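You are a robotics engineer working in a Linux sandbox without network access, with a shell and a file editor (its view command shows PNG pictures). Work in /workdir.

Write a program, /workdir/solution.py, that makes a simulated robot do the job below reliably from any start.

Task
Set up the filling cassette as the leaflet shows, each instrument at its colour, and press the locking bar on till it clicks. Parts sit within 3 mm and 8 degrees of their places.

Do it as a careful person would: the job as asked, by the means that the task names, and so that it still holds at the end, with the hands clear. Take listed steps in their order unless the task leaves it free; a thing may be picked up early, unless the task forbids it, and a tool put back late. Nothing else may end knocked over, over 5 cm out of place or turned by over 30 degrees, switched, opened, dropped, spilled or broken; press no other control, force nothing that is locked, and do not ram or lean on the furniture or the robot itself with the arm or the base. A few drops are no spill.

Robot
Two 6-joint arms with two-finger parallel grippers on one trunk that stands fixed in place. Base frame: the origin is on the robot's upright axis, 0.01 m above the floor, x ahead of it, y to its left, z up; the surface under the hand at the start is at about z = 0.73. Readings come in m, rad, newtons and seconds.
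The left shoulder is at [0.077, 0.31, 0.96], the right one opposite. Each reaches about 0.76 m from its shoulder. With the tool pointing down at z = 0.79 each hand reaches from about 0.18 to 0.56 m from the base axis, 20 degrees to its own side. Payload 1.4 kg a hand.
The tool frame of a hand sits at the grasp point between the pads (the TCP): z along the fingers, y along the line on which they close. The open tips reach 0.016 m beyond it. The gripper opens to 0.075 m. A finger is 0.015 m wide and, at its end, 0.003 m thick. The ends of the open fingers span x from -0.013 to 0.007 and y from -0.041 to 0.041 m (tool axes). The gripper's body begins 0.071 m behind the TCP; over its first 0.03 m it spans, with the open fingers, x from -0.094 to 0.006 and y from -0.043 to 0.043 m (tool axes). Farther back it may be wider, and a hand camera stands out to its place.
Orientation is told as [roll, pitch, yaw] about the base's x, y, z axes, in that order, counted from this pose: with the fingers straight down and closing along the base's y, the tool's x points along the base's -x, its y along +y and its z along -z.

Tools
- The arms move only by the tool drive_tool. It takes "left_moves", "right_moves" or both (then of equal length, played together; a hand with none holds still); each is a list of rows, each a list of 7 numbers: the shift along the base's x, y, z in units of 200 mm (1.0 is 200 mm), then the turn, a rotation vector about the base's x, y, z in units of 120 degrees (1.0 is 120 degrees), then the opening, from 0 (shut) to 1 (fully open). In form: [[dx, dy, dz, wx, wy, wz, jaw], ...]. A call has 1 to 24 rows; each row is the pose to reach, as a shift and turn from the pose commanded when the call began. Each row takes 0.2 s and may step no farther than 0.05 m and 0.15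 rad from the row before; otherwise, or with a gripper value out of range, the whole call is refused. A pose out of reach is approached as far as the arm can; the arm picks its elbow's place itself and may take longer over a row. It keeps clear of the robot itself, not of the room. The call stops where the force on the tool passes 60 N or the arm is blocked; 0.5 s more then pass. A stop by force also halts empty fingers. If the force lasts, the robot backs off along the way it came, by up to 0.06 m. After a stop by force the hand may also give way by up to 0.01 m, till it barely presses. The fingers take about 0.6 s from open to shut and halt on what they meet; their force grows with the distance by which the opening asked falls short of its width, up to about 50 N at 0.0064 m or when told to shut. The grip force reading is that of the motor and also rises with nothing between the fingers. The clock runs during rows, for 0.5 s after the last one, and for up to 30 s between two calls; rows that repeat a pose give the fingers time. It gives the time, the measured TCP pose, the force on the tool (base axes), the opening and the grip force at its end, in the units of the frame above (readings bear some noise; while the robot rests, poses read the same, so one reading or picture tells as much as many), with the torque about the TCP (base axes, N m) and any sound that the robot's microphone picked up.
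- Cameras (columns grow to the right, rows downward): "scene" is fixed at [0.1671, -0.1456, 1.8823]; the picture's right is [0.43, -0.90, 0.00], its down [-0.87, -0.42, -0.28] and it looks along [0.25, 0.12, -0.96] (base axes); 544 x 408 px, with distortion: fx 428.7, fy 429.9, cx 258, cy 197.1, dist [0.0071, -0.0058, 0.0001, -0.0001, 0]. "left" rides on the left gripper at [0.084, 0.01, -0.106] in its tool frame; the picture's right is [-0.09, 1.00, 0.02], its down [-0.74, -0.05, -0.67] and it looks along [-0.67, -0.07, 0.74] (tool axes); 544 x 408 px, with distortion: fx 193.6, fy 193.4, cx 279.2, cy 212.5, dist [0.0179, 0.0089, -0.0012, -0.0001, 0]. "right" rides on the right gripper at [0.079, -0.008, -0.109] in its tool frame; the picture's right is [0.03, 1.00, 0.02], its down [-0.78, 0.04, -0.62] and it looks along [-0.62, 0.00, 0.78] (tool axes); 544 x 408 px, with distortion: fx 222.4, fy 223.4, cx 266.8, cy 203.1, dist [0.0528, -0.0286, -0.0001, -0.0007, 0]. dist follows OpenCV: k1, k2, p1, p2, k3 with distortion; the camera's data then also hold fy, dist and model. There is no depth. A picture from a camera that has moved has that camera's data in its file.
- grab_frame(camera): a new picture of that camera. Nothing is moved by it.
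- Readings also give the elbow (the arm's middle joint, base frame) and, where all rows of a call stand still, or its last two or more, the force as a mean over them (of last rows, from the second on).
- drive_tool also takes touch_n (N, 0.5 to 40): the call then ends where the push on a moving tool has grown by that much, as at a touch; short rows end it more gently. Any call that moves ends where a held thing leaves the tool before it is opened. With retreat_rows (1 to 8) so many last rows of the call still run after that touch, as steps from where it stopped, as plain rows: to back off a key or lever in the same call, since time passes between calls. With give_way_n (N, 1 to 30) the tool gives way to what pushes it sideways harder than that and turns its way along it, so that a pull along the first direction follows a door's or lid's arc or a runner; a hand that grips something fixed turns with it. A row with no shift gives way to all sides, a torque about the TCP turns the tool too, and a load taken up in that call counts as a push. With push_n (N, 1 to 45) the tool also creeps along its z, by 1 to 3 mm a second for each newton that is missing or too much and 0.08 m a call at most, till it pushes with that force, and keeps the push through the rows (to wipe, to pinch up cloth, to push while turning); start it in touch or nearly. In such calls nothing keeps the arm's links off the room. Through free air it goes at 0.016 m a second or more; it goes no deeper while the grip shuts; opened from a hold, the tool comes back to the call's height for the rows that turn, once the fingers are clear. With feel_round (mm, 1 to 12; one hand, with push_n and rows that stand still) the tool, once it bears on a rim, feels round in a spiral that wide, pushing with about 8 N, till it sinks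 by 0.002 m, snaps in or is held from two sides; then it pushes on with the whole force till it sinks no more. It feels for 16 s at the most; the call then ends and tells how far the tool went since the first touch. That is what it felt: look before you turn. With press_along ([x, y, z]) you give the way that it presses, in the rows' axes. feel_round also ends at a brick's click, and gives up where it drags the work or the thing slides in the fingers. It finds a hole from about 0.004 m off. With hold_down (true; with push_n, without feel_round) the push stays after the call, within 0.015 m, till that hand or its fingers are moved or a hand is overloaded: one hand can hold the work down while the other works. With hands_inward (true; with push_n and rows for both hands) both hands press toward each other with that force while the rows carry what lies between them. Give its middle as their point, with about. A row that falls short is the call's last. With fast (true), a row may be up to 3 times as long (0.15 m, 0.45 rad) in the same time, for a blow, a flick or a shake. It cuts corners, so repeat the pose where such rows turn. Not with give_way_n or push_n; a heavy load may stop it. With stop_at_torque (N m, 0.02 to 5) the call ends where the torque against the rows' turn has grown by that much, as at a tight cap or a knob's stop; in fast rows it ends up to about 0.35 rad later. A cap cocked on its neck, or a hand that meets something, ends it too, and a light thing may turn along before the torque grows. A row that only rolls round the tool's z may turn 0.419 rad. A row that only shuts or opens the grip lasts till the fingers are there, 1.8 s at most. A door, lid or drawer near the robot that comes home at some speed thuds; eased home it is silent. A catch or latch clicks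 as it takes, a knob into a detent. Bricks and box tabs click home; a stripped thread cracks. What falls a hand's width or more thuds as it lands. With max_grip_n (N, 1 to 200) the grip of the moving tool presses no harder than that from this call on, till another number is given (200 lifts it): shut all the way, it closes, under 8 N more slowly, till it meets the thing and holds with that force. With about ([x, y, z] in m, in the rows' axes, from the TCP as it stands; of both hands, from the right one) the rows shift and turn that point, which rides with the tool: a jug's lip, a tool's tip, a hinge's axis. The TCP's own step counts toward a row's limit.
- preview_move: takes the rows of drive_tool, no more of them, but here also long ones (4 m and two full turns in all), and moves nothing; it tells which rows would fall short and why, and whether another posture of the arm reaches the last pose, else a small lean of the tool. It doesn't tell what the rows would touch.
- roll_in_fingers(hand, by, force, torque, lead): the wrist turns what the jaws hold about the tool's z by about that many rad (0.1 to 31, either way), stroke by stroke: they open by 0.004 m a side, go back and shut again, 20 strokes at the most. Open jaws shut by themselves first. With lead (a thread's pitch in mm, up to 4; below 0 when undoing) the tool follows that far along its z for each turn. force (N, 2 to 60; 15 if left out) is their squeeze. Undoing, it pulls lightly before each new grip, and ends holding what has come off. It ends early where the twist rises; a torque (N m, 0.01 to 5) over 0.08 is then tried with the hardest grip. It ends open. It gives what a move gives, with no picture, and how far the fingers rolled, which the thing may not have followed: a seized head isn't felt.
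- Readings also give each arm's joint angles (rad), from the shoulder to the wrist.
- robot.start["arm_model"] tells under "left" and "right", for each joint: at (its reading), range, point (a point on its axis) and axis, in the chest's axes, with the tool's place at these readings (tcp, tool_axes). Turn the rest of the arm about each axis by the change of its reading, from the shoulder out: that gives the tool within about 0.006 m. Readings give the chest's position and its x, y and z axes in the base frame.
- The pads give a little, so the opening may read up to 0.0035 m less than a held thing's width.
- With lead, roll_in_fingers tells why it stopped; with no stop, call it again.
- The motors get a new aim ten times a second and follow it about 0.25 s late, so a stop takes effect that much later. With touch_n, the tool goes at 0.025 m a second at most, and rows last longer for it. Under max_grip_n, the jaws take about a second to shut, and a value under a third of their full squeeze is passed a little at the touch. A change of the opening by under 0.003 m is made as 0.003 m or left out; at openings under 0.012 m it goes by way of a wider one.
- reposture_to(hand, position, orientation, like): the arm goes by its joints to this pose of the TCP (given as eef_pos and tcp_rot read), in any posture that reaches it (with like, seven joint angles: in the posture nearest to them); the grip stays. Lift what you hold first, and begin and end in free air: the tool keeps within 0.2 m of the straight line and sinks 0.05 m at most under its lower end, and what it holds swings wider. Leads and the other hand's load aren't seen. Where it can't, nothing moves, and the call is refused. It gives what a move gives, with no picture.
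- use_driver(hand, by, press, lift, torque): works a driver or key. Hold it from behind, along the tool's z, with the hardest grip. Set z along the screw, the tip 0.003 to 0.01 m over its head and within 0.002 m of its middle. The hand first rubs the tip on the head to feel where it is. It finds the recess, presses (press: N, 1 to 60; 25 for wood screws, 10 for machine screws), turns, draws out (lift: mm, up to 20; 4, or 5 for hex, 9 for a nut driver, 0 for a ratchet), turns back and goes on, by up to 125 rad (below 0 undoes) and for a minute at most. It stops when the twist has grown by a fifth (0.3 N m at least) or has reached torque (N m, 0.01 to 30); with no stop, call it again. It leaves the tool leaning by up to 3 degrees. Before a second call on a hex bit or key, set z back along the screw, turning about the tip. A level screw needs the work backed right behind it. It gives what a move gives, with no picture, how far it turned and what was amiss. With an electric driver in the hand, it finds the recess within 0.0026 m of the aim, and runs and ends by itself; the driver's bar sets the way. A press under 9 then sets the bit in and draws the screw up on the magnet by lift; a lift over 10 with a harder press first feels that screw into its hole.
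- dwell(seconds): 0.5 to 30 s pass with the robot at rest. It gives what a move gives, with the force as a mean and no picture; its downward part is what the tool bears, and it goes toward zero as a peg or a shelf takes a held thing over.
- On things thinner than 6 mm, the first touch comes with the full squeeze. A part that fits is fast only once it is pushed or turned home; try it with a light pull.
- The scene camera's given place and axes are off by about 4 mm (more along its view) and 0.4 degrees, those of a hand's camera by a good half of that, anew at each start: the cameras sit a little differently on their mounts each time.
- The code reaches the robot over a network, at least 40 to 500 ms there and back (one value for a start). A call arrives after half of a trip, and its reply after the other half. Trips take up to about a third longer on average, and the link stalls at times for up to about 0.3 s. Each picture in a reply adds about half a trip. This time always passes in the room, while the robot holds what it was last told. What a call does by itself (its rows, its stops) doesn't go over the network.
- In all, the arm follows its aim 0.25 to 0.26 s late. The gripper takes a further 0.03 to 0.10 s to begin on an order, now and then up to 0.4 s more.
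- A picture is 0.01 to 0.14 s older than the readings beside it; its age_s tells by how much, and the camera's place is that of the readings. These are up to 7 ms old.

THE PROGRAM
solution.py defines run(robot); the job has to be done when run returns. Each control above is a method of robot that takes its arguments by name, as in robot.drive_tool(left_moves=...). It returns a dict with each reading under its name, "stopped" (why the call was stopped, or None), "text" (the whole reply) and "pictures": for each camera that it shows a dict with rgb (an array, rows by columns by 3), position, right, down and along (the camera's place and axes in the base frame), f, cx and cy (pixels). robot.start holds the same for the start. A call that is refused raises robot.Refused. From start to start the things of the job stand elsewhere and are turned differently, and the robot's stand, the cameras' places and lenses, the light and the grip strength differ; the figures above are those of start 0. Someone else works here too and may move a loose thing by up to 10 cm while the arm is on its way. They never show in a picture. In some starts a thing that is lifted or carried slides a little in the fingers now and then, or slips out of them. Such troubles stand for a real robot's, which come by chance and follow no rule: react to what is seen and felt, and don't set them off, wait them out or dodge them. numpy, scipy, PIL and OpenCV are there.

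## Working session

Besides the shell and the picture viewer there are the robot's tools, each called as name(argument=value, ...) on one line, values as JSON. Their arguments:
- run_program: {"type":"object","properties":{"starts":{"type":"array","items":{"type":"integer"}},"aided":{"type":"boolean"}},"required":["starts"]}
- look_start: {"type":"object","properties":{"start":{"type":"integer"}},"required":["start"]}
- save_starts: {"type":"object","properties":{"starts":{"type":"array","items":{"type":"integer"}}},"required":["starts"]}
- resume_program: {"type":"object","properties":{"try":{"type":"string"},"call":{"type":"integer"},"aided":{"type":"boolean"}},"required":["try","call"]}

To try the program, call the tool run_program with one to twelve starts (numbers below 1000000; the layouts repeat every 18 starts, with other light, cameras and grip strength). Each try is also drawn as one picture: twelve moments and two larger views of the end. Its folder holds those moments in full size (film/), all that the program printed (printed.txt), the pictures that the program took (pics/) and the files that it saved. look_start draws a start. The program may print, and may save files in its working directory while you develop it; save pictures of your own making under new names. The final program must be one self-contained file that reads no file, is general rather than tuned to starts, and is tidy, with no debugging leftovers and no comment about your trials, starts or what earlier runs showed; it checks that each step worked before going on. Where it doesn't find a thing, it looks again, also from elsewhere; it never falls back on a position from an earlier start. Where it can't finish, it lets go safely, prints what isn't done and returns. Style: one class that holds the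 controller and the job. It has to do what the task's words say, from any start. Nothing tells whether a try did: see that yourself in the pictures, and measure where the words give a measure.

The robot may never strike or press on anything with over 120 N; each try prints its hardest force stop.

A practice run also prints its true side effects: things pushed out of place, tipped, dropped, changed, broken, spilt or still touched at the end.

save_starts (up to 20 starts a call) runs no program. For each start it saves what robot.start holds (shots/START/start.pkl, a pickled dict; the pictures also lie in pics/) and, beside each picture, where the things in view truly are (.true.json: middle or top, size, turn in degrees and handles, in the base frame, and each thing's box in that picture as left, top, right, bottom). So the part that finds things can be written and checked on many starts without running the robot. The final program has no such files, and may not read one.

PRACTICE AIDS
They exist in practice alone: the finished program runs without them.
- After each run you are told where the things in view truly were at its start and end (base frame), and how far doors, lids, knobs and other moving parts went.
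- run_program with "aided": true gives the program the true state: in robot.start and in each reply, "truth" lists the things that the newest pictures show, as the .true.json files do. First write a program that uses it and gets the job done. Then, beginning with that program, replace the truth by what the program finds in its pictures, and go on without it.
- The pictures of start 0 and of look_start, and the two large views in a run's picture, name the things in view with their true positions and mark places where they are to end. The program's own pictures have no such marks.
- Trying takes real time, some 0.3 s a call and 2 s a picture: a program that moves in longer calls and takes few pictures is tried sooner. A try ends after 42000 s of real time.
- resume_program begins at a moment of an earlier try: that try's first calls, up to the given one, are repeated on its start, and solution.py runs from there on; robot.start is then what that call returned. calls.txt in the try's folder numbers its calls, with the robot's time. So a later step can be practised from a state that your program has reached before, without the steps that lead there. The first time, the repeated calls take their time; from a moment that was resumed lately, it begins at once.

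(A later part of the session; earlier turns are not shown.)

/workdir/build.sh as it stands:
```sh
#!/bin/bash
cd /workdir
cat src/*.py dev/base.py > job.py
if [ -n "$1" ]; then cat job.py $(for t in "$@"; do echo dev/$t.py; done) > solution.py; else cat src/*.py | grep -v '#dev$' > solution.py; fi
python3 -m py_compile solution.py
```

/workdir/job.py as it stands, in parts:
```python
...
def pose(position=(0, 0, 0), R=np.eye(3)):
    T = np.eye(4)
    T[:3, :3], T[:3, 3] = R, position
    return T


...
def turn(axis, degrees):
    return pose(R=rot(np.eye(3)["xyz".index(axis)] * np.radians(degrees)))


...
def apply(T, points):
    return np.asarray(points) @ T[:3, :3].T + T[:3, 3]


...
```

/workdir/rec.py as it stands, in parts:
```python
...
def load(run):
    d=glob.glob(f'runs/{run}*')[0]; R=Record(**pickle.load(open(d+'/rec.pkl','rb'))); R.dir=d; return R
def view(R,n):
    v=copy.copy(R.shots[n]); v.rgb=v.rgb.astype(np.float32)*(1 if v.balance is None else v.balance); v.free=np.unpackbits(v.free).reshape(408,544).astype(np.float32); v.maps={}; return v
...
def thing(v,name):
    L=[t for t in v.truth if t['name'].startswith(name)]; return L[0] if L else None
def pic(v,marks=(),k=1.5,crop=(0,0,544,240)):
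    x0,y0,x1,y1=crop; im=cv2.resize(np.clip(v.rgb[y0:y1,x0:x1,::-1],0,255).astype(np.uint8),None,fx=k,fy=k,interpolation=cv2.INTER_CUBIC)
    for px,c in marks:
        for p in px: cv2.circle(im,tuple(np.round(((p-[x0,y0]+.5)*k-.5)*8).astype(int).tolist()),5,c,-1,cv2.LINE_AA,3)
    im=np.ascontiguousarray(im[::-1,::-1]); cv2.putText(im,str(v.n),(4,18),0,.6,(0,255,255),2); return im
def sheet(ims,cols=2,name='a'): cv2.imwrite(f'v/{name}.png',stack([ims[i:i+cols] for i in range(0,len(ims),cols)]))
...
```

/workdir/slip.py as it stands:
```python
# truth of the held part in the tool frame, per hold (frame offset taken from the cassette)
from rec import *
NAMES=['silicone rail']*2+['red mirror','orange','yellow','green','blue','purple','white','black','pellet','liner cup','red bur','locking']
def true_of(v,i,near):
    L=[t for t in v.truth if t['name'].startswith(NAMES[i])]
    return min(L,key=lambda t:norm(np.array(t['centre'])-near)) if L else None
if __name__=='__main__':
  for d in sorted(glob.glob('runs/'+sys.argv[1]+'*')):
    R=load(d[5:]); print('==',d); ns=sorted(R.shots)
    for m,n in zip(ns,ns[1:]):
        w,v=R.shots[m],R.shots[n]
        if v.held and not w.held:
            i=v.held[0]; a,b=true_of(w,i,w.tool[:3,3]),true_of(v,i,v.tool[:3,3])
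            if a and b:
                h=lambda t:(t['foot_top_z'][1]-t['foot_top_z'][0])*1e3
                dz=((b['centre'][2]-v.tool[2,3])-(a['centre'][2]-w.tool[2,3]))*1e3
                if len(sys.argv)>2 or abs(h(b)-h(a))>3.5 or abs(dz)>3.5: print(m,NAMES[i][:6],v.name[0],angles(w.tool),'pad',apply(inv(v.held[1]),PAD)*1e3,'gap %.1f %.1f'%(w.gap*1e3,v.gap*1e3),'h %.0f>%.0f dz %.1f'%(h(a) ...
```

```bash
cd /workdir && cat src/3a_job.py dev/base.py dev/full.py dev/drop.py
```

```text
# ---------------------------------------------------------------- the job

class CassetteJob:
    """The controller of both arms, and the job. A RuntimeError stands for a step that has to be tried anew."""

    def __init__(self, robot):
        self.robot = robot
        self.reply = robot.start
        self.unit = MM
        self.cassette = pose([0.45, -0.05, 0.745]) @ turn("z", -90)
        self.table = 0.74
        self.parts = make_parts()
        self.vacated = []
        self.astray = False
        self.clicked = False
        self.chance = np.random.default_rng(0)
        self.balance = {}
        self.arms = {}
        for hand in HANDS:
            told = self.read(hand)
            mount = inv(told) @ self.camera_pose(robot.start["pictures"][hand])
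            self.arms[hand] = Record(command=told, doubt=0.0, jaw=1.0, told_mount=mount, mount=mount,
                                     offsets=np.zeros(6), sag=np.zeros(6),
                                     held=None, hold=None, anchor=None, bias=None, lifted=False)

    # ------------------------------------------------------------ moving

    def read(self, hand):
        R = Rotation.from_euler("xyz", self.reply[hand + "_tcp_rot"]).as_matrix()
        return pose(self.reply[hand + "_eef_pos"], R) @ DOWN

    def gap(self, hand):
        return self.reply[hand + "_finger_gap"]

    def modelled(self, hand, told):
        """The true pose of the tool for a pose as the motors tell it."""
        arm, q = self.arms[hand], joints(hand, told)[0]
        bent = chain(hand, q + arm.offsets + arm.sag * gravity_torque(hand, q))[0]
        return nudged(told, difference(bent, chain(hand, q)[0]))

    def as_told(self, hand, true):
        told = true
        for _ in range(3):
            told = nudged(told, difference(true, self.modelled(hand, told)))
        return told

    def tool(self, hand):
        return self.modelled(hand, self.read(hand))

    def drive(self, hand, poses, **options):
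        """Plays commanded poses. A stop on the way is an error; the command is then about where the tool is."""
        arm = self.arms[hand]
        for first in range(0, len(poses), 24):
            batch = poses[first:first + 24]
            steps = [difference(T, arm.command) / ([0.2] * 3 + [np.radians(120)] * 3) for T in batch]
            rows = [[*map(float, step), float(arm.jaw)] for step in steps]
            self.reply = self.robot.drive_tool(**{hand + "_moves": rows}, **options)
            trouble = self.reply["stopped"] or "out of reach" in self.reply["text"] and "a pose is out of reach"
            arm.command, arm.doubt = (self.read(hand), 1.0) if trouble else (batch[-1], arm.doubt)
            self.clicked |= any(word in str(self.reply.get("heard")) for word in ("snap", "click"))
            if arm.held:
                arm.held.pose = self.tool(hand) @ arm.hold
            if trouble:
                raise RuntimeError(trouble)

    def move(self, hand, *targets, step=0.035):
        """Takes the tool through true poses. A command in doubt is averaged from where such moves end."""
        arm = self.arms[hand]
        poses = [arm.command]
        for target in targets:
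            poses += path(hand, poses[-1], self.as_told(hand, target), step)
        self.drive(hand, poses[1:] + poses[-1:] * 2)
        lag = difference(self.read(hand), arm.command)
        arm.doubt = 1.0 if norm(lag * [1, 1, 1, 0.15, 0.15, 0.15]) > 0.009 else arm.doubt
        arm.command, arm.doubt = nudged(arm.command, arm.doubt * lag), arm.doubt / (1 + arm.doubt)

    def shift(self, hand, change, **options):
        """A short, slow move by a shift and turn from the commanded pose."""
        start, count = self.arms[hand].command, int(norm(change * [1, 1, 1, 0.1, 0.1, 0.1]) / 0.004) + 1
        self.drive(hand, [nudged(start, change * (k + 1) / count) for k in range(count)], **options)

    def steer(self, hand, target, share):
        """A short move to a true pose. The command leads by this share of what friction now holds the arm back."""
        command, limit = self.arms[hand].command, np.array([0.005] * 3 + [0.03] * 3)
        lead = np.clip(share * difference(command, self.read(hand)), -limit, limit)
        self.shift(hand, difference(nudged(self.as_told(hand, target), lead), command))

    def settle(self, hand, target, tolerance):
        """Steers till the tool is within about the tolerance of a true pose."""
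        for count in range(5):
            error = norm(difference(target, self.tool(hand)) * [1, 1, 0.5, 0.04, 0.04, 0.08])
            if error < tolerance * (1 + 0.2 * count):
                return
            self.steer(hand, target, 0.55 if error > 0.004 else 0.75)

    def sink(self, hand, target):
        self.steer(hand, raised(target, -MM), 0.45)

    def set_jaw(self, hand, gap, **options):
        arm = self.arms[hand]
        arm.jaw = np.clip(gap / JAW, 0, 1)
        self.drive(hand, [arm.command] * 2, **options)

    def travel(self, hand, target, height):
        """Up to the height at least, across, and down to the target."""
        here = self.tool(hand)
        self.move(hand, raised(here, max(height - here[2, 3], 0)), raised(target, max(height - target[2, 3], 0)), target)

    def park(self, hand):
        target = pose([0.24, 0.48 * SIDE[hand], 0.96]) @ DOWN
        if norm(difference(target, self.tool(hand))[:3]) > 0.05:
            self.travel(hand, target, self.cassette[2, 3] + 0.1)

    def bring_in(self, hand, target):
        """Takes an empty hand to a pose, with the other hand out of its way."""
        self.park(HANDS[hand == HANDS[0]])
        self.arms[hand].jaw = 1.0
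        self.travel(hand, target, self.cassette[2, 3] + 0.09)

    # ------------------------------------------------------------ looking

    @staticmethod
    def camera_pose(picture):
        u, _, v = np.linalg.svd(np.array([picture["right"], picture["down"], picture["along"]], float).T)
        return pose(picture["position"], u @ v)

    def look(self, camera):
        picture = self.robot.grab_frame(camera=camera)["pictures"][camera]
        K = np.array([[picture["f"], 0, picture["cx"]], [0, picture.get("fy", picture["f"]), picture["cy"]], [0, 0, 1]])
        rgb = picture["rgb"].astype(np.float32) * self.balance.get(camera, np.float32(1))
        view = Record(name=camera, rgb=rgb, K=K, dist=np.array(picture.get("dist", np.zeros(5)), float),
                      camera=self.camera_pose(picture), free=np.ones(rgb.shape[:2], np.float32), maps={})
        view.n = self.robot.n  #dev
        if camera in HANDS:
            arm = self.arms[camera]
            view.told = view.camera @ inv(arm.told_mount)
            view.tool = self.modelled(camera, view.told)
            view.camera = view.tool @ arm.mount
            view.free -= cover(view, [apply(view.tool, h) for h in gripper_hulls(self.gap(camera))], 2)
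        return view

    def balance_colours(self, view, cassette):
        """Takes the cassette's steel floor for grey."""
        pixels = project(view, apply(cassette, (SLOTS + [5, 0, 0]) * self.unit))
        colours = sample(view.rgb, pixels)[sample(view.free, pixels) > 0.99]
        colours = colours[colours.max(1) < 235]
        if len(colours) > 20 and view.name not in self.balance:
            self.balance[view.name] = np.median(colours.mean(1, keepdims=True) / (colours + 1), axis=0)

    # ------------------------------------------------------------ calibrating

    def find_cassette(self, hand):
        """Looks over the table from several places till the cassette is seen."""
        for y, z, yaw in ((0.1, 0.92, 0), (-0.03, 0.95, -20), (0.2, 0.9, -35), (0.3, 1.0, 0)):
            self.travel(hand, pose([0.4, y * SIDE[hand], z]) @ turn("z", yaw * SIDE[hand]) @ turn("y", -20) @ DOWN, 0.88)
            view = self.look(hand)
            found = search_cassette(view, self.cassette, self.unit, view.free)
            if found is not None:
                self.balance_colours(view, found)
                return view, found
        raise RuntimeError("the cassette was not found")

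    def survey_poses(self, hand, centre, count):
        """Reachable poses, as different as can be, from which the camera sees the cassette."""
        poses = []
        for yaw in range(-90, 91, 15):
            for pitch in (-30, -15, 0, 10):
                for roll in (-20, 0, 20):
                    for distance in (0.2, 0.26, 0.32):
                        T = turn("z", yaw) @ turn("y", pitch) @ turn("x", roll) @ DOWN
                        poses.append(pose(centre) @ T @ pose(np.array([0.3, 0, -0.95]) * distance - [0.08, 0, -0.11]))
        poses = np.array(poses)
        q, margin = joints(hand, poses)
        good = (margin > 0.25) & (poses[:, 2, 3] > centre[2] + 0.09) & (poses[:, 0, 3] < centre[0] + 0.04)
        poses, q = poses[good], q[good] * [2, 1, 1, 1, 1.5, 0.6]
        chosen = [int(norm(q - q.mean(0), axis=1).argmax())]
        while len(chosen) < count:
            chosen.append(int(norm(q[:, None] - q[chosen], axis=2).min(1).argmax()))
        return poses[sorted(chosen, key=lambda i: q[i, 5])]

    def calibrate(self):
        """Finds the joints' offsets and sag, the cameras' mounts, and the cassette's pose and size."""
        sights, tips = {}, {}
        for hand, other in (HANDS[::-1], HANDS):
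            self.park(other)
            sights[hand] = [self.find_cassette(hand)]
            self.cassette = self.levelled(sights[hand][0][1], self.cassette[2, 3])
            for target in self.survey_poses(hand, self.cassette[:3, 3], 7):
                self.move(hand, target)
                view = self.look(hand)
                found = search_cassette(view, sights[hand][-1][1], self.unit, view.free)
                if found is not None:
                    sights[hand].append((view, found))
            if len(sights[hand]) < 4:
                raise RuntimeError("the cassette could not be seen well enough to calibrate the arms")
            tips[hand] = finger_tips([view for view, _ in sights[hand]])
        self.solve_calibration(sights, tips)

    @staticmethod
    def levelled(T, height):
        return pose([T[0, 3], T[1, 3], height], rot(UP * np.arctan2(T[1, 0], T[0, 0])))

    def solve_calibration(self, sights, tips):
        usual_sag = np.array([0, 0.5, 3, 7, 8, 0]) / 1000
        arm_spread = np.r_[[0.04] * 6, np.array([0.01, 1, 3, 3, 5, 0.01]) / 1000, [0.0025] * 3, [0.004] * 3]
        spread = np.r_[arm_spread, arm_spread, [0.05] * 3, 0.001, 0.001, 0.2, 0.05]
        data = {}
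        for hand in HANDS:
            angles = [joints(hand, view.told)[0] for view, _ in sights[hand]]
            data[hand] = [(q, gravity_torque(hand, q), inv(found) @ view.camera)
                          for q, (view, found) in zip(angles, sights[hand])]

        def errors(x):
            v, out = x * spread, []
            for hand, own in zip(HANDS, v[:36].reshape(2, 18)):
                told_mount = self.arms[hand].told_mount
                mount = told_mount @ twist(own[12:])
                for q, torque, camera in data[hand]:
                    seen = self.cassette @ twist(v[36:42]) @ pose(camera[:3, 3] * (1 + v[42]), camera[:3, :3])
                    model = chain(hand, q + own[:6] + (usual_sag + own[6:12]) * torque)[0]
                    error = difference(model, seen @ inv(mount)) / ([0.0006] * 3 + [0.002] * 3)
                    out.append(error / (1 + error @ error / 20) ** 0.25)
                if tips[hand] is not None:
                    out.append((apply(mount @ inv(told_mount), tips[hand]) - FINGER_TIP * [1, 0, 1])
                               / [0.0004, 0.00015, 0.0005])
            return np.concatenate(out + [x])

        v = least_squares(errors, np.zeros(len(spread)), max_nfev=30).x * spread
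        for hand, own in zip(HANDS, v[:36].reshape(2, 18)):
            arm = self.arms[hand]
            arm.offsets, arm.sag, arm.mount = own[:6], usual_sag + own[6:12], arm.told_mount @ twist(own[12:])
        found = self.cassette @ twist(v[36:42])
        self.cassette = self.levelled(found, found[2, 3])
        self.unit *= 1 + v[42]
        self.table = self.cassette[2, 3] - FLOOR_HEIGHT * self.unit


# ======== development only
import pickle, time, os, copy
np.set_printoptions(precision=1, suppress=True, linewidth=200)
LOG = open('log.txt', 'a', buffering=1) if not os.environ.get('OFFLINE') else None if os.environ.get('V') else open(os.devnull, 'w')
def log(*a): print(*a, file=LOG)
class Tap:
    def __init__(s, robot): s.r = robot; s.start = robot.start; s.Refused = robot.Refused; s.n = 0; s.rec = []; s.truth = []
    def __getattr__(s, name):
        def f(**k):
            r = getattr(s.r, name)(**k); s.n += 1; s.rec.append((name, k, r))
            if name == 'grab_frame': s.truth = r.get('truth') or []
            if r.get('stopped'): log('  STOPPED', s.n, r['stopped'])
            for key in r:
                if 'sound' in key or 'hear' in key: log('  SOUND', s.n, key, r[key])
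            return r
        return f
def log_fit(view, part, guess, fit):
    if fit is None: log('    fit', getattr(view, 'n', ''), part.name, None)
    else: log('    fit', getattr(view, 'n', ''), part.name, difference(fit.pose, guess) * 1e3, 'sh %.2f e %.2f t %.2f f %.2f' % (fit.share, fit.edge, fit.tint, fit.fill), '' if convincing(part, fit) else 'NO')
def angles(T):
    y = T[:3, 1]; yaw = np.arctan2(-y[0], y[1]); roll = np.arcsin(y[2]); L = (rot(UP * yaw) @ rot(ALONG * roll)).T @ T[:3, 2]
    return 'yaw %.0f pitch %.0f roll %.0f' % tuple(np.degrees([yaw, np.arctan2(L[0], -L[2]), roll]))
import traceback
def run(robot):
    tap = Tap(robot); j = CassetteJob(tap); t = time.time(); shots = {}
    look = j.look
    def spy(camera):
        v = look(camera); w = copy.copy(v); w.maps = {}; w.rgb = tap.rec[-1][2]['pictures'][camera]['rgb']; w.free = np.packbits(v.free > .5)
        w.balance = j.balance.get(camera); w.truth = tap.truth; w.cassette = j.cassette; w.parts = [(p.pose, p.seated) for p in j.parts]
        a = j.arms.get(camera); w.held = None if not a or not a.held else (next(i for i, p in enumerate(j.parts) if p is a.held), a.hold); w.gap = a and j.gap(camera); w.command = a and a.command
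        shots[v.n] = w; return v
    j.look = spy
    try: j.run()
    except Exception: log(traceback.format_exc()); print(traceback.format_exc()[-600:])
    j.look('scene')
    print('real %.0f s, %d calls, %d pictures, not seated:' % (time.time() - t, tap.n, len(shots)), [p.name for p in j.parts if not p.seated])
    calls = [(n, k, {a: b for a, b in r.items() if a not in ('pictures', 'truth')}) for n, k, r in tap.rec]
    pickle.dump(dict(shots=shots, calls=calls, unit=j.unit, table=j.table, vacated=[T for _, T in j.vacated], arms={h: Record(**{**vars(a), 'held': None}) for h, a in j.arms.items()}), open('rec.pkl', 'wb'))
# development only: lets each part fall once during its first carry, and goes on after a failure
_carry, _install = CassetteJob.carry, CassetteJob.install
def carry(self, hand, goal, height):
    arm = self.arms[hand]; part = arm.held; i = next(i for i, p in enumerate(self.parts) if p is part)
    rng = np.random.default_rng(int(self.unit * 1e9) + i + SEED)
    if getattr(part, 'dropped', 0) or rng.random() > (0.3 if part.kind is HANDLE and i < 8 else 0.6 if i < 10 else 1): part.dropped = 1; return _carry(self, hand, goal, height)
    part.dropped = 1; drive = self.drive
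    def cut(hand, poses, **o):
        if len(poses) < 8: return drive(hand, poses, **o)
        k = rng.integers(2, len(poses) - 1); drive(hand, poses[:k]); arm.jaw = (self.gap(hand) + .004) / JAW; drive(hand, poses[k:k + 2]); log('DROP', self.robot.n, part.name)
        raise RuntimeError('dropped for a test')
    self.drive = cut
    try: _carry(self, hand, goal, height)
    finally: del self.drive
def install(self, part):
    if getattr(part, 'given_up', 0): return
    try: _install(self, part)
    except RuntimeError as e: part.given_up = 1; log('GIVEUP', self.robot.n, part.name, e); self.look('scene')
CassetteJob.carry, CassetteJob.install = carry, install
SEED = 0
```

```bash
cd /workdir && cp -r src src_v5 && ./build.sh && grep -n "log" solution.py | grep -v "np.log" ; wc solution.py; awk 'length > 120' solution.py | wc -l
```

```text
386:                contrast = 2.5 * cv2.morphologyEx(light, cv2.MORPH_BLACKHAT, np.ones((5, 5)))
 1689 11296 88190 solution.py
11
```

run_program(starts=[36,37])

```text
start 36: the program ran to its end; ended at 1033 s after 538 calls; force stops 0; side effects: none; picture: runs/015_start36/film.png
truly, at the start (base frame, m): filling cassette middle [0.468, -0.162, 0.749], turned 98.0 degrees; silicone rail middle [0.468, -0.479, 0.747], turned 89.0 degrees; silicone rail middle [0.501, -0.474, 0.747], turned 93.0 degrees; red mirror middle [0.487, 0.116, 0.752], turned -84.0 degrees; orange explorer middle [0.478, 0.206, 0.752], turned -84.0 degrees; yellow pocket probe middle [0.493, 0.056, 0.752], turned -84.0 degrees; green excavator middle [0.471, 0.266, 0.752], turned -84.0 degrees; blue plugger middle [0.481, 0.176, 0.752], turned -84.0 degrees; purple burnisher middle [0.49, 0.086, 0.752], turned -84.0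 degrees; white liner applicator middle [0.475, 0.235, 0.752], turned -84.0 degrees; black composite paddle middle [0.484, 0.145, 0.752], turned -84.0 degrees; red bur stand middle [0.608, -0.372, 0.756], turned 10.0 degrees; liner cup middle [0.587, -0.458, 0.751], turned -168.0 degrees; pellet holder middle [0.626, -0.559, 0.754], turned -9.0 degrees; locking bar middle [0.546, -0.482, 0.747], turned 99.0 degrees; grey drying tray middle [0.482, 0.161, 0.744], turned -84.0 degrees
truly, at the end (base frame, m): filling cassette middle [0.468, -0.162, 0.749], turned 98.0 degrees; silicone rail middle [0.513, -0.181, 0.747], turned 98.0 degrees; silicone rail middle [0.431, -0.191, 0.747], turned 98.0 degrees; red mirror middle [0.483, -0.28, 0.752], turned 98.0 degrees; orange explorer middle [0.48, -0.252, 0.752], turned -82.0 degrees; yellow pocket probe middle [0.477, -0.226, 0.752], turned -82.0 degrees; green excavator middle [0.472, -0.2, 0.752], turned -82.0 degrees; blue plugger middle [0.47, -0.172, 0.752], turned -82.0 degrees; purple burnisher middle [0.465, -0.146, 0.752], turned -82.0 degrees; white liner applicator middle [0.463, -0.12, 0.752], turned -82.0 degrees; black composite paddle middle [0.459, -0.092, 0.752], turned -82.0 degrees; red bur stand middle [0.395, -0.049, 0.756], turned 98.0 degrees; liner cup middle [0.454, -0.041, 0.751], turned -71.0 degrees; pellet holder middle [0.514, -0.033, 0.755], turned 71.0 degrees; locking bar middle [0.471, -0.186, 0.768], turned 98.0 degrees; cream fittings tray middle [0.531, -0.472, 0.736], turned -87.0 degrees
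The cassette is set up, and the locking bar has clicked.

start 37: the program ran to its end; ended at 577 s after 387 calls; force stops 0; side effects: none; picture: runs/015_start37/film.png
truly, at the start (base frame, m): filling cassette middle [0.45, 0.002, 0.751], turned -86.0 degrees; silicone rail middle [0.385, -0.34, 0.749], turned 97.0 degrees; silicone rail middle [0.416, -0.331, 0.749], turned -79.0 degrees; red mirror middle [0.427, 0.271, 0.754], turned -79.0 degrees; orange explorer middle [0.41, 0.362, 0.754], turned -79.0 degrees; yellow pocket probe middle [0.439, 0.211, 0.754], turned -79.0 degrees; green excavator middle [0.399, 0.421, 0.754], turned -79.0 degrees; blue plugger middle [0.416, 0.332, 0.754], turned -79.0 degrees; purple burnisher middle [0.433, 0.241, 0.754], turned -79.0 degrees; white liner applicator middle [0.405, 0.391, 0.754], turned -79.0 degrees; black composite paddle middle [0.422, 0.301, 0.754], turned -79.0 degrees; red bur stand middle [0.515, -0.25, 0.758], turned 154.0 degrees; liner cup middle [0.506, -0.304, 0.753], turned 144.0 degrees; pellet holder middle [0.529, -0.395, 0.756], turned 120.0 degrees; locking bar middle [0.471, -0.321, 0.749], turned 95.0 degrees; grey drying tray middle [0.419, 0.316, 0.746], turned -79.0 degrees
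truly, at the end (base frame, m): filling cassette middle [0.451, 0.002, 0.751], turned -86.0 degrees; silicone rail middle [0.407, 0.024, 0.749], turned 94.0 degrees; silicone rail middle [0.491, 0.031, 0.749], turned -86.0 degrees; red mirror middle [0.441, 0.124, 0.754], turned -86.0 degrees; orange explorer middle [0.442, 0.096, 0.754], turned -86.0 degrees; yellow pocket probe middle [0.445, 0.069, 0.754], turned -85.0 degrees; green excavator middle [0.448, 0.042, 0.754], turned -86.0 degrees; blue plugger middle [0.45, 0.014, 0.754], turned -86.0 degrees; purple burnisher middle [0.45, -0.013, 0.754], turned -86.0 degrees; white liner applicator middle [0.453, -0.041, 0.754], turned -86.0 degrees; black composite paddle middle [0.456, -0.067, 0.754], turned -86.0 degrees; red bur stand middle [0.517, -0.116, 0.758], turned -86.0 degrees; liner cup middle [0.456, -0.12, 0.753], turned -151.0 degrees; pellet holder middle [0.397, -0.125, 0.757], turned -175.0 degrees; locking bar middle [0.449, 0.027, 0.771], turned 94.0 degrees; grey drying tray middle [0.419, 0.317, 0.746], turned -79.0 degrees
The cassette is set up, and the locking bar has clicked.
```

View /workdir/runs/015_start37/film.png

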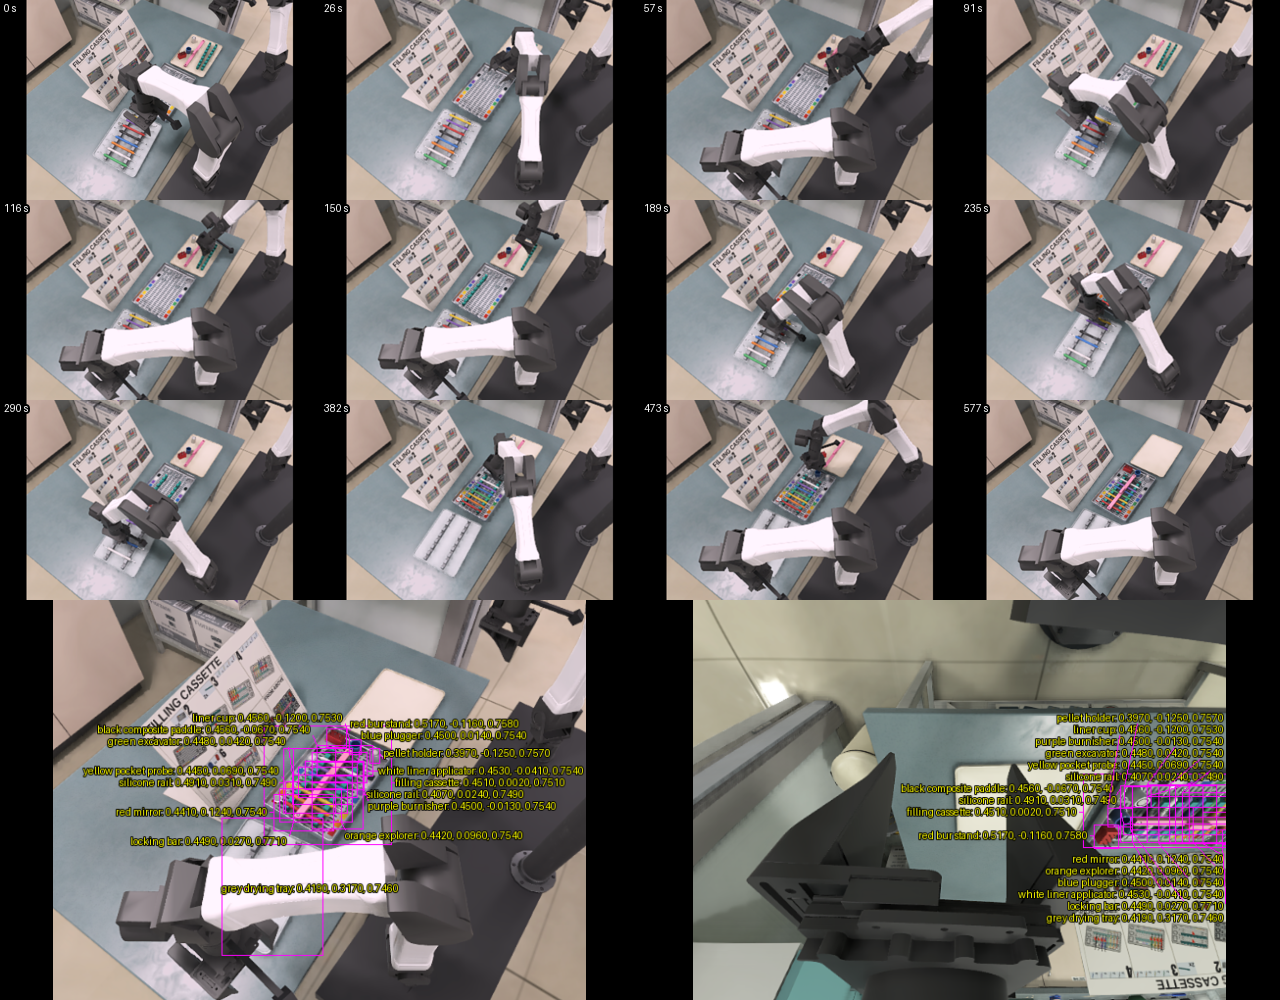

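```bash
cd /workdir && cat fin.py; cat drops.py; cat seg.sh; cat rec.py; cat show.py; ls runs/015_start37 runs/015_start37/film
```

```text
# true end offsets in the cassette frame (mm) vs. the program's own verdicts
from slip import *
import re
for d in sorted(glob.glob('runs/'+sys.argv[1]+'*')):
    R=load(d[5:]); v=R.shots[max(R.shots)]; c=thing(v,'filling'); u=c['size'][0]/290; L=open(d+'/log.txt').read()
    C=pose(c['centre'])@turn('z',c['yaw']); P=make_parts(); E=[]
    for i,p in enumerate(P):
        t=true_of(v,i,apply(C,p.place*u)); E.append((apply(inv(C),t['centre'])-p.place*u)[:2]*1e3 if t else [99,99])
    E=np.array(E); J=[]
    for i in range(2,10):
        m=re.findall(r'JUDGE (\d+) %s True \[ *(\S+)'%P[i].name,L)
        if m: s=np.sign(apply(inv(R.shots[int(m[0][0])].cassette),R.shots[int(m[0][0])].camera[:3,3])[1]); J.append([E[i,1],float(m[0][1]),float(m[-1][1]),s])
    J=np.array(J)
    if len(J): print(d[-2:],'true',J[:,0],'first-true %.1f last-true %.1f side %.1f'%((J[:,1]-J[:,0]).mean(),(J[:,2]-J[:,0]).mean(),J[:,3].mean()),'rails/bar y %.1f'%E[[0,1,13],1][abs(E[[0,1,13],1])<5].mean(),'small',*E[10:13])
# each test drop: where the part fell (cassette frame, mm), and how the recovery went
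from slip import *
import re
for d in sorted(glob.glob('runs/'+sys.argv[1]+'*')):
    R=load(d[5:]); L=open(d+'/log.txt').read().split('\n'); names=[p.name for p in make_parts()]; ok=[]; print('==',d[5:])
    for i,l in enumerate(L):
        m=re.match(r'DROP (\d+) (.*)',l)
        if not m: continue
        n,name=int(m[1]),m[2]; k=names.index(name); out=''; good=False
        for l in L[i+2:]:
            w=l.split()
            if not w: continue
            if w[0]=='search': out+='S'
            elif w[0]=='found': out+='f'
            elif w[0]=='PLAN': out+='P' if l.count('[')==1 else 'R'
            elif w[0]=='down': out+='d'
            elif w[0]=='SETBACK': out+='!'+(w[1] if out.count('!')<2 else '')+' '.join(l.replace(name,'').replace('the ','').replace('is ','').split()[2:4])[:9]+' '
            elif w[0]=='JUDGE' and 'True' in l or 'snap' in l: good=True; break
            elif w[0]=='GIVEUP': break
        v=R.shots[min(x for x in R.shots if x>n)]; h=R.calls[n-1][2]; near=np.array(h['left_eef_pos' if 'left_moves' in R.calls[n-1][1] else 'right_eef_pos'])
        t=next((t for x in sorted(R.shots) if x>n and (t:=true_of(R.shots[x],k,near))),None); c=next(t for x in sorted(R.shots) if x>n and (t:=thing(R.shots[x],'filling')))
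        where=t and '%s y%d t%d'%((apply(inv(pose(np.r_[c['centre'][:2],c['foot_top_z'][0]])@turn('z',c['yaw'])),t['centre'])/R.unit).round().astype(int),(t['yaw']-c['yaw'])%180,t['tilt'])
        out=re.sub('S{5,}',lambda m:'S%d'%len(m[0]),out)
        if good: ok.append(name[:3]+(' t%d'%t['tilt'] if t['tilt']>40 and not 1<k<10 else '')+'!'*out.count('!'))
        else: print(' ',n,name[:6],re.sub(' +',' ',where),out[:120])
    print('  ok:',*ok)
#!/bin/bash
# seg.sh run from to [pattern]
awk -v a=$2 -v b=$3 '{n=($1=="fit"||$1=="error"||$1=="PLAN"||$1=="JUDGE")?$2:n} n>=a&&n<=b' runs/$1/log.txt | grep -E "${4:-.}" | sed 's/  */ /g; s/ 0\./ ./g; s/-0\./-./g; s/\[ /[/; s/ instrument//; s/pellet //; s/liner //' | cut -c1-130
import os,sys; os.environ['OFFLINE']='1'
from job import *
import pickle,glob,time
from tomo import stack
np.set_printoptions(precision=1,suppress=True,linewidth=200)
def load(run):
    d=glob.glob(f'runs/{run}*')[0]; R=Record(**pickle.load(open(d+'/rec.pkl','rb'))); R.dir=d; return R
def view(R,n):
    v=copy.copy(R.shots[n]); v.rgb=v.rgb.astype(np.float32)*(1 if v.balance is None else v.balance); v.free=np.unpackbits(v.free).reshape(408,544).astype(np.float32); v.maps={}; return v
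def state(R,n):
    v=view(R,n); j=CassetteJob.__new__(CassetteJob); j.unit=R.unit; j.table=R.table; j.vacated=[]; j.cassette=v.cassette; j.parts=make_parts(); j.arms=copy.deepcopy(R.arms); j.robot=Record(n=n); j.chance=np.random.default_rng(0)
    for p,(T,s) in zip(j.parts,v.parts): p.pose,p.seated=T,s
    if v.held: a=j.arms[v.name]; a.held=j.parts[v.held[0]]; a.hold=v.held[1]
    return j,v
def thing(v,name):
    L=[t for t in v.truth if t['name'].startswith(name)]; return L[0] if L else None
def pic(v,marks=(),k=1.5,crop=(0,0,544,240)):
    x0,y0,x1,y1=crop; im=cv2.resize(np.clip(v.rgb[y0:y1,x0:x1,::-1],0,255).astype(np.uint8),None,fx=k,fy=k,interpolation=cv2.INTER_CUBIC)
    for px,c in marks:
        for p in px: cv2.circle(im,tuple(np.round(((p-[x0,y0]+.5)*k-.5)*8).astype(int).tolist()),5,c,-1,cv2.LINE_AA,3)
    im=np.ascontiguousarray(im[::-1,::-1]); cv2.putText(im,str(v.n),(4,18),0,.6,(0,255,255),2); return im
def sheet(ims,cols=2,name='a'): cv2.imwrite(f'v/{name}.png',stack([ims[i:i+cols] for i in range(0,len(ims),cols)]))
if __name__=='__main__':
    R=load(sys.argv[1]); ns=[min(R.shots,key=lambda m:abs(m-int(n))) for n in sys.argv[2:]]; big=len(ns)<=6
    sheet([pic(view(R,n),k=1.5 if big else 1) for n in ns],2 if big else 3)
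# show.py  run:n:partindex ...   crops around the believed pose after picture n
from rec import *
cache={}; ims=[]
K=float(os.environ.get('K',3)); W=int(os.environ.get('W',45)); H=int(os.environ.get('H',W))
for a in sys.argv[1:]:
    r,ns,i=a.split(':'); R=cache.get(r) or load(r); cache[r]=R; i=int(i)
    for n in ns.split(','):
        n=min(R.shots,key=lambda m:abs(m-int(n))); j,v=state(R,n); nxt=R.shots[min([m for m in R.shots if m>n] or [n])]; p=j.parts[i]
        T=v.tool@nxt.held[1] if nxt.held and nxt.held[0]==i else nxt.parts[i][0]; c=(0,255,0)
        if T is None or (v.held and not nxt.held): T=p.pose; c=(0,0,255)
        e=outline(v,p.kind.shape,T,R.unit,j.screens(p)); x,y=project(v,apply(T,p.kind.shape.corners.mean(0)*R.unit)).astype(int)
        x=np.clip(x,W,544-W); y=np.clip(y,H,408-H); ims.append(pic(v,[(e.pixels,c)],K,(x-W,y-H,x+W,y+H)))
sheet(ims,max(1,int(1400/(2*W*K))))
runs/015_start37:
calls.txt
film
film.png
pics
printed.txt
solution.py

runs/015_start37/film:
00_0s.png
01_26s.png
02_57s.png
03_91s.png
04_116s.png
05_150s.png
06_189s.png
07_235s.png
08_290s.png
09_382s.png
10_473s.png
11_577s.png
```

```bash
cd /workdir && sed -i 's/c=next(t for x in sorted(R.shots) if x>n and (t:=thing(R.shots\[x\],.filling.)))/c=next(c_ for x in sorted(R.shots) if x>n and (c_:=thing(R.shots[x],"filling")))/' drops.py && python3 drops.py 014; cat slip.py | head -20; python3 - <<'E'
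from rec import *
R=load('014_start7'); v=R.shots[max(R.shots)]
for t in v.truth:
    if 'tray' in t['name'] or 'leaf' in t['name'] or 'red m' in t['name'] or 'filling' in t['name']: print(t)
E
```

```text
== 014_start1
  64 rail [36 20 16] y2 t0 SfR!73no grip SfRRdRdRdRdRdRdRdRdRdRd
  2820 black  [25 2 25] y10 t135 SfP!2829not where SfR!2833not where SfR!not where SfP!not where SfR!not where SfSf!no grip 
  2868 pellet [258 -30 18] y114 t90 S5fPP!2887no grip SSSf!2889no grip SSSfP!no grip SSSfP!not where SSSfP!no grip SSSfP!a pose 
  3116 lockin [128 20 34] y173 t90 Sf!3123no grip Sf!3125no grip Sf!no grip Sf!no grip Sf!no grip Sf!no grip 
  ok: lin bur t102!!!
== 014_start11
  ok: rai t90 ora gre blu whi! pel lin t90 bur t90! loc
== 014_start12
  515 pellet [ 170 -152 20] y81 t138 S10fP!540not where S11fSfP!566not where S9fP!not where S14fSfP!not where S10fP!not where SSSSfS10fSS!was not 
  854 lockin [-23 -57 35] y166 t6 S5f!870no grip SfPP!876no grip SffPP!no grip Sf!no grip SfPPP!not in SfP!not in 
  ok: rai gre blu whi!!!!! lin! bur
== 014_start3
  1169 black  [-216 -21 21] y8 t165 SfPdPPdPdPPPdPdPdPdPP!1346has moved SfPPdPPdPd
  1432 pellet [311 63 24] y3 t180 S16!1470was not S8fP!1489not where S10fR!not where S11fP!not where SSfRRR!could not SSSfP!not where 
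  ok: rai t90 blu lin t106! bur t90 loc
== 014_start4
  179 yellow [-63 0 21] y0 t15 SfP!189a pose !191a pose SfP!a pose !a pose SfP!a pose !a pose 
  242 blue i [-60 -2 30] y0 t41 SSSSff!255no grip Sf!257no grip Sf!no grip Sf!no grip Sf!no grip Sf!no grip 
  399 pellet [253 89 19] y130 t90 Sf!408no grip Sf!412no grip Sf!no grip Sf!no grip Sf!no grip Sf!no grip 
  511 bur st [92 66 25] y24 t90 SfPdddddd!579does not Sf!587no grip SfR!no grip Sf!no grip Sf!no grip 
  626 lockin [34 18 39] y5 t3 SSSfSSfP!643not where S5fPP!666fingers d SfPdddddd!does not SfPP!fingers d SfPP!fingers d SSffPP!fingers d 
  ok: rai ora bla lin
== 014_start5
  341 white  [-160 24 5] y179 t4 SfPP!352no grip SSSSfSfP!380not in SSSSf!no grip SSSf!no grip SSSSf!no grip SSSf!no grip 
  428 black  [-33 16 29] y0 t14 SfSfSfP!445not where SfSfSfSfSfP!465not where SfSfSfSSf!no grip SfSfP!not where SfP!not where SfP!not where 
  1137 lockin [313 15 14] y6 t90 SfRdPdddddd!1274does not SfPdP!1325fingers d SfPP!fingers d SfPP!fingers d SfPP!fingers d SfPP!fingers d 
  ok: rai gre blu pur!! pel lin bur t90!!!!!
== 014_start7
  132 orange [-183 20 5] y3 t15 SfP!149stopped i SfP!163stopped i SfP!stopped i SfP!stopped i SfP!fingers d SfP!fingers d 
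  244 yellow [-169 45 5] y2 t28 Sff!251no grip Sf!253no grip Sf!no grip Sf!no grip Sf!no grip Sf!no grip 
  377 black  [66 -5 20] y0 t15 SffSSfSSfSfP!402not where SfP!406not where SfP!not where SfSfP!not where SfP!not where SfP!not where 
  439 pellet [207 -39 17] y90 t90 S8fP!462not where S8fRRR!491not in SfPP!not where SfSfP!not where SfP!not where SfP!not where 
  ok: rai lin bur loc
== 014_start8
  251 green  [-174 -14 5] y7 t127 S7fP!283fingers d SfP!302fingers d SfP!fingers d SfP!fingers d SfP!fingers d SfP!fingers d 
  617 pellet [294 67 17] y154 t90 S9fPP!648not where SSSfS11fP!683not where SfPPP!not where SSfP!not where SSfR!not where SSfPPP!not in 
  ok: rai t71! blu whi bla! lin t70! bur t90 loc
== 014_start9
  235 yellow [-164 -7 5] y5 t10 SfP!258fingers d SfP!279fingers d SfP!fingers d SfP!fingers d SfP!fingers d SfP!fingers d 
  467 purple [-164 -8 9] y168 t75 Sf!475no grip Sf!477no grip Sf!no grip Sf!no grip Sf!no grip Sf!no grip 
  572 pellet [121 -66 23] y176 t71 SSf!581no grip SSSfP!587has moved SSSfP!has moved SSSfP!fingers d SSSfP!has moved SSSf!no grip 
  ok: rai rai red bla lin loc!
# truth of the held part in the tool frame, per hold (frame offset taken from the cassette)
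from rec import *
NAMES=['silicone rail']*2+['red mirror','orange','yellow','green','blue','purple','white','black','pellet','liner cup','red bur','locking']
def true_of(v,i,near):
    L=[t for t in v.truth if t['name'].startswith(NAMES[i])]
    return min(L,key=lambda t:norm(np.array(t['centre'])-near)) if L else None
if __name__=='__main__':
  for d in sorted(glob.glob('runs/'+sys.argv[1]+'*')):
    R=load(d[5:]); print('==',d); ns=sorted(R.shots)
    for m,n in zip(ns,ns[1:]):
        w,v=R.shots[m],R.shots[n]
        if v.held and not w.held:
            i=v.held[0]; a,b=true_of(w,i,w.tool[:3,3]),true_of(v,i,v.tool[:3,3])
            if a and b:
                h=lambda t:(t['foot_top_z'][1]-t['foot_top_z'][0])*1e3
                dz=((b['centre'][2]-v.tool[2,3])-(a['centre'][2]-w.tool[2,3]))*1e3
                if len(sys.argv)>2 or abs(h(b)-h(a))>3.5 or abs(dz)>3.5: print(m,NAMES[i][:6],v.name[0],angles(w.tool),'pad',apply(inv(v.held[1]),PAD)*1e3,'gap %.1f %.1f'%(w.gap*1e3,v.gap*1e3),'h %.0f>%.0f dz %.1f'%(h(a),h(b),dz))
{'name': 'filling cassette', 'centre': [0.358, 0.003, 0.761], 'size': [0.283, 0.185, 0.035], 'yaw': -87.0, 'tilt': 0, 'foot_top_z': [0.744, 0.779]}
{'name': 'red mirror', 'centre': [0.352, 0.115, 0.764], 'size': [0.02, 0.161, 0.01], 'yaw': -87.0, 'tilt': 15, 'foot_top_z': [0.757, 0.772]}
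{'name': 'cream fittings tray', 'centre': [0.385, -0.3, 0.749], 'size': [0.284, 0.218, 0.01], 'yaw': -91.0, 'tilt': 0, 'foot_top_z': [0.744, 0.754]}
```

```bash
cd /workdir && python3 - <<'E'
from rec import *
ims=[]
for r,n in (('7',140),('7',250),('8',272),('9',245),('9',474),('5',350)):
    R=load('014_start'+r); n=min(R.shots,key=lambda m:abs(m-n)); ims.append(pic(view(R,n),k=1.25,crop=(0,0,544,300)))
    v=R.shots[n]; t=thing(v,'grey'); c=thing(v,'filling'); print(r,n,t, R.unit, c and apply(inv(pose(c['centre'])@turn('z',c['yaw'])),t['centre'])/R.unit)
sheet(ims,2)
E
```

```text
7 139 {'name': 'grey drying tray', 'centre': [0.389, 0.323, 0.757], 'size': [0.244, 0.195, 0.025], 'yaw': -85.0, 'tilt': 0, 'foot_top_z': [0.744, 0.769]} 0.000976995951604794 [-325.4   48.8   -4.1]
7 251 {'name': 'grey drying tray', 'centre': [0.386, 0.314, 0.757], 'size': [0.244, 0.195, 0.025], 'yaw': -84.0, 'tilt': 0, 'foot_top_z': [0.744, 0.769]} 0.000976995951604794 [-316.4   45.3   -4.1]
8 273 {'name': 'grey drying tray', 'centre': [0.389, 0.236, 0.744], 'size': [0.264, 0.211, 0.027], 'yaw': -79.0, 'tilt': 0, 'foot_top_z': [0.731, 0.758]} 0.0010577997531006707 [-305.   -16.4   -4.7]
9 245 {'name': 'grey drying tray', 'centre': [0.497, 0.167, 0.749], 'size': [0.242, 0.194, 0.025], 'yaw': -87.0, 'tilt': 0, 'foot_top_z': [0.736, 0.761]} 0.0009674743667554565 [-308.1  -23.8   -4.1]
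9 475 {'name': 'grey drying tray', 'centre': [0.497, 0.167, 0.749], 'size': [0.242, 0.194, 0.025], 'yaw': -87.0, 'tilt': 0, 'foot_top_z': [0.736, 0.761]} 0.0009674743667554565 [-294.1  -17.5   -4.1]
5 350 {'name': 'grey drying tray', 'centre': [0.45, 0.31, 0.756], 'size': [0.258, 0.207, 0.027], 'yaw': -89.0, 'tilt': 0, 'foot_top_z': [0.743, 0.77]} 0.0010323296463020239 [-292.3   50.2   -4.8]
```

View /workdir/v/a.png

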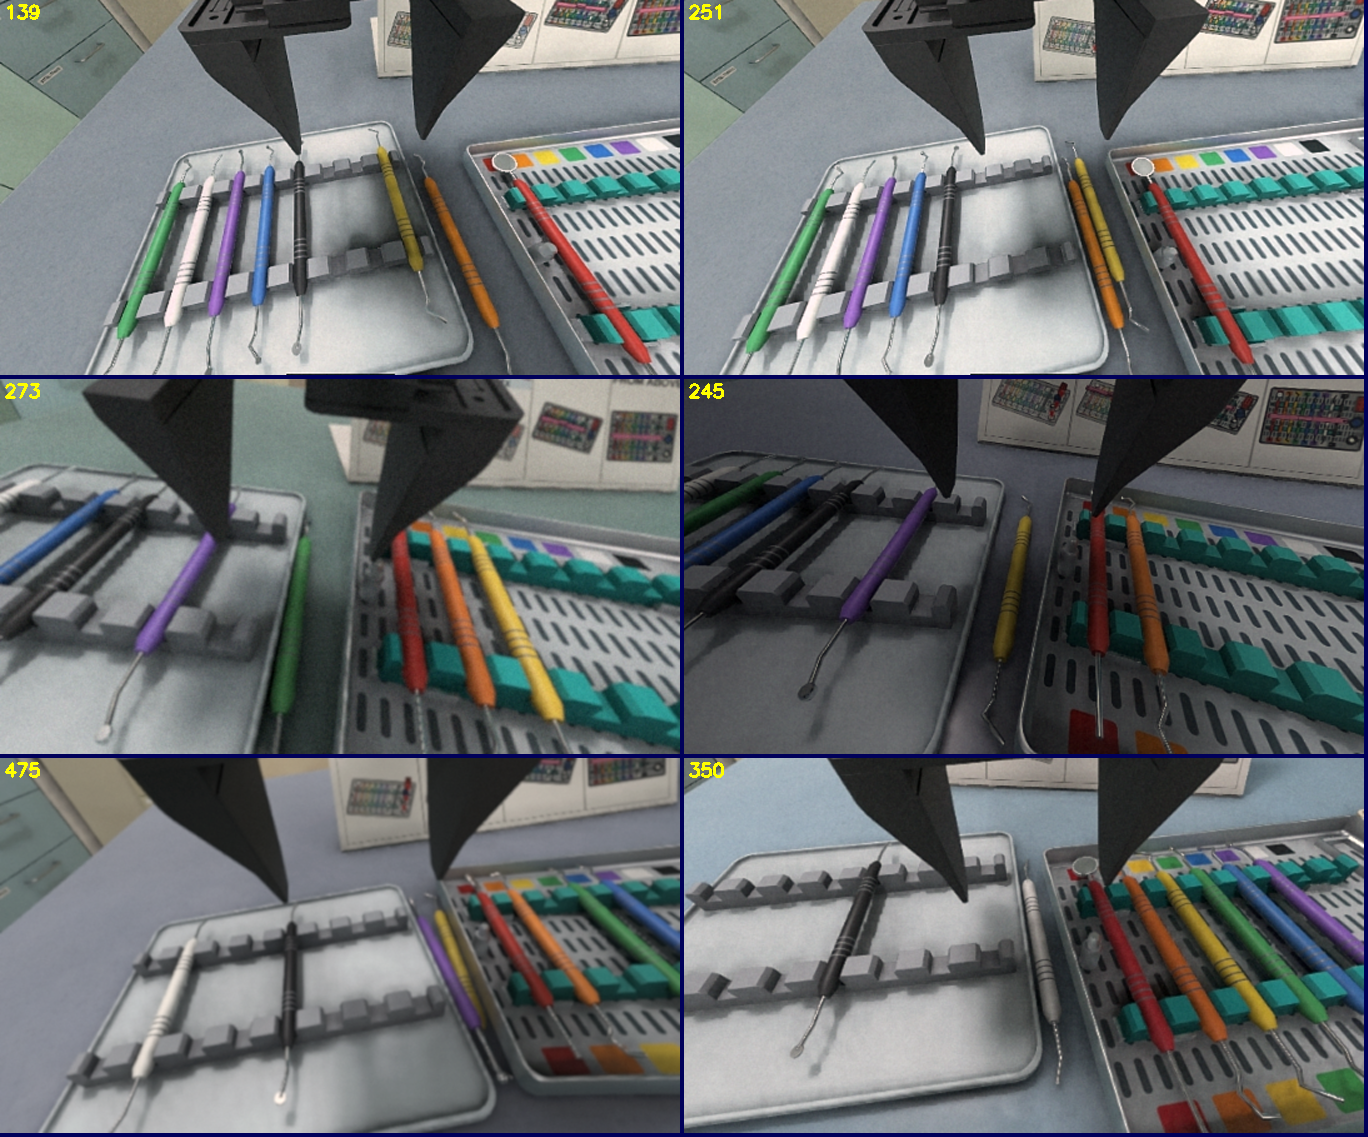

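```bash
cd /workdir && ./build.sh full
```

```text
(no output)
```

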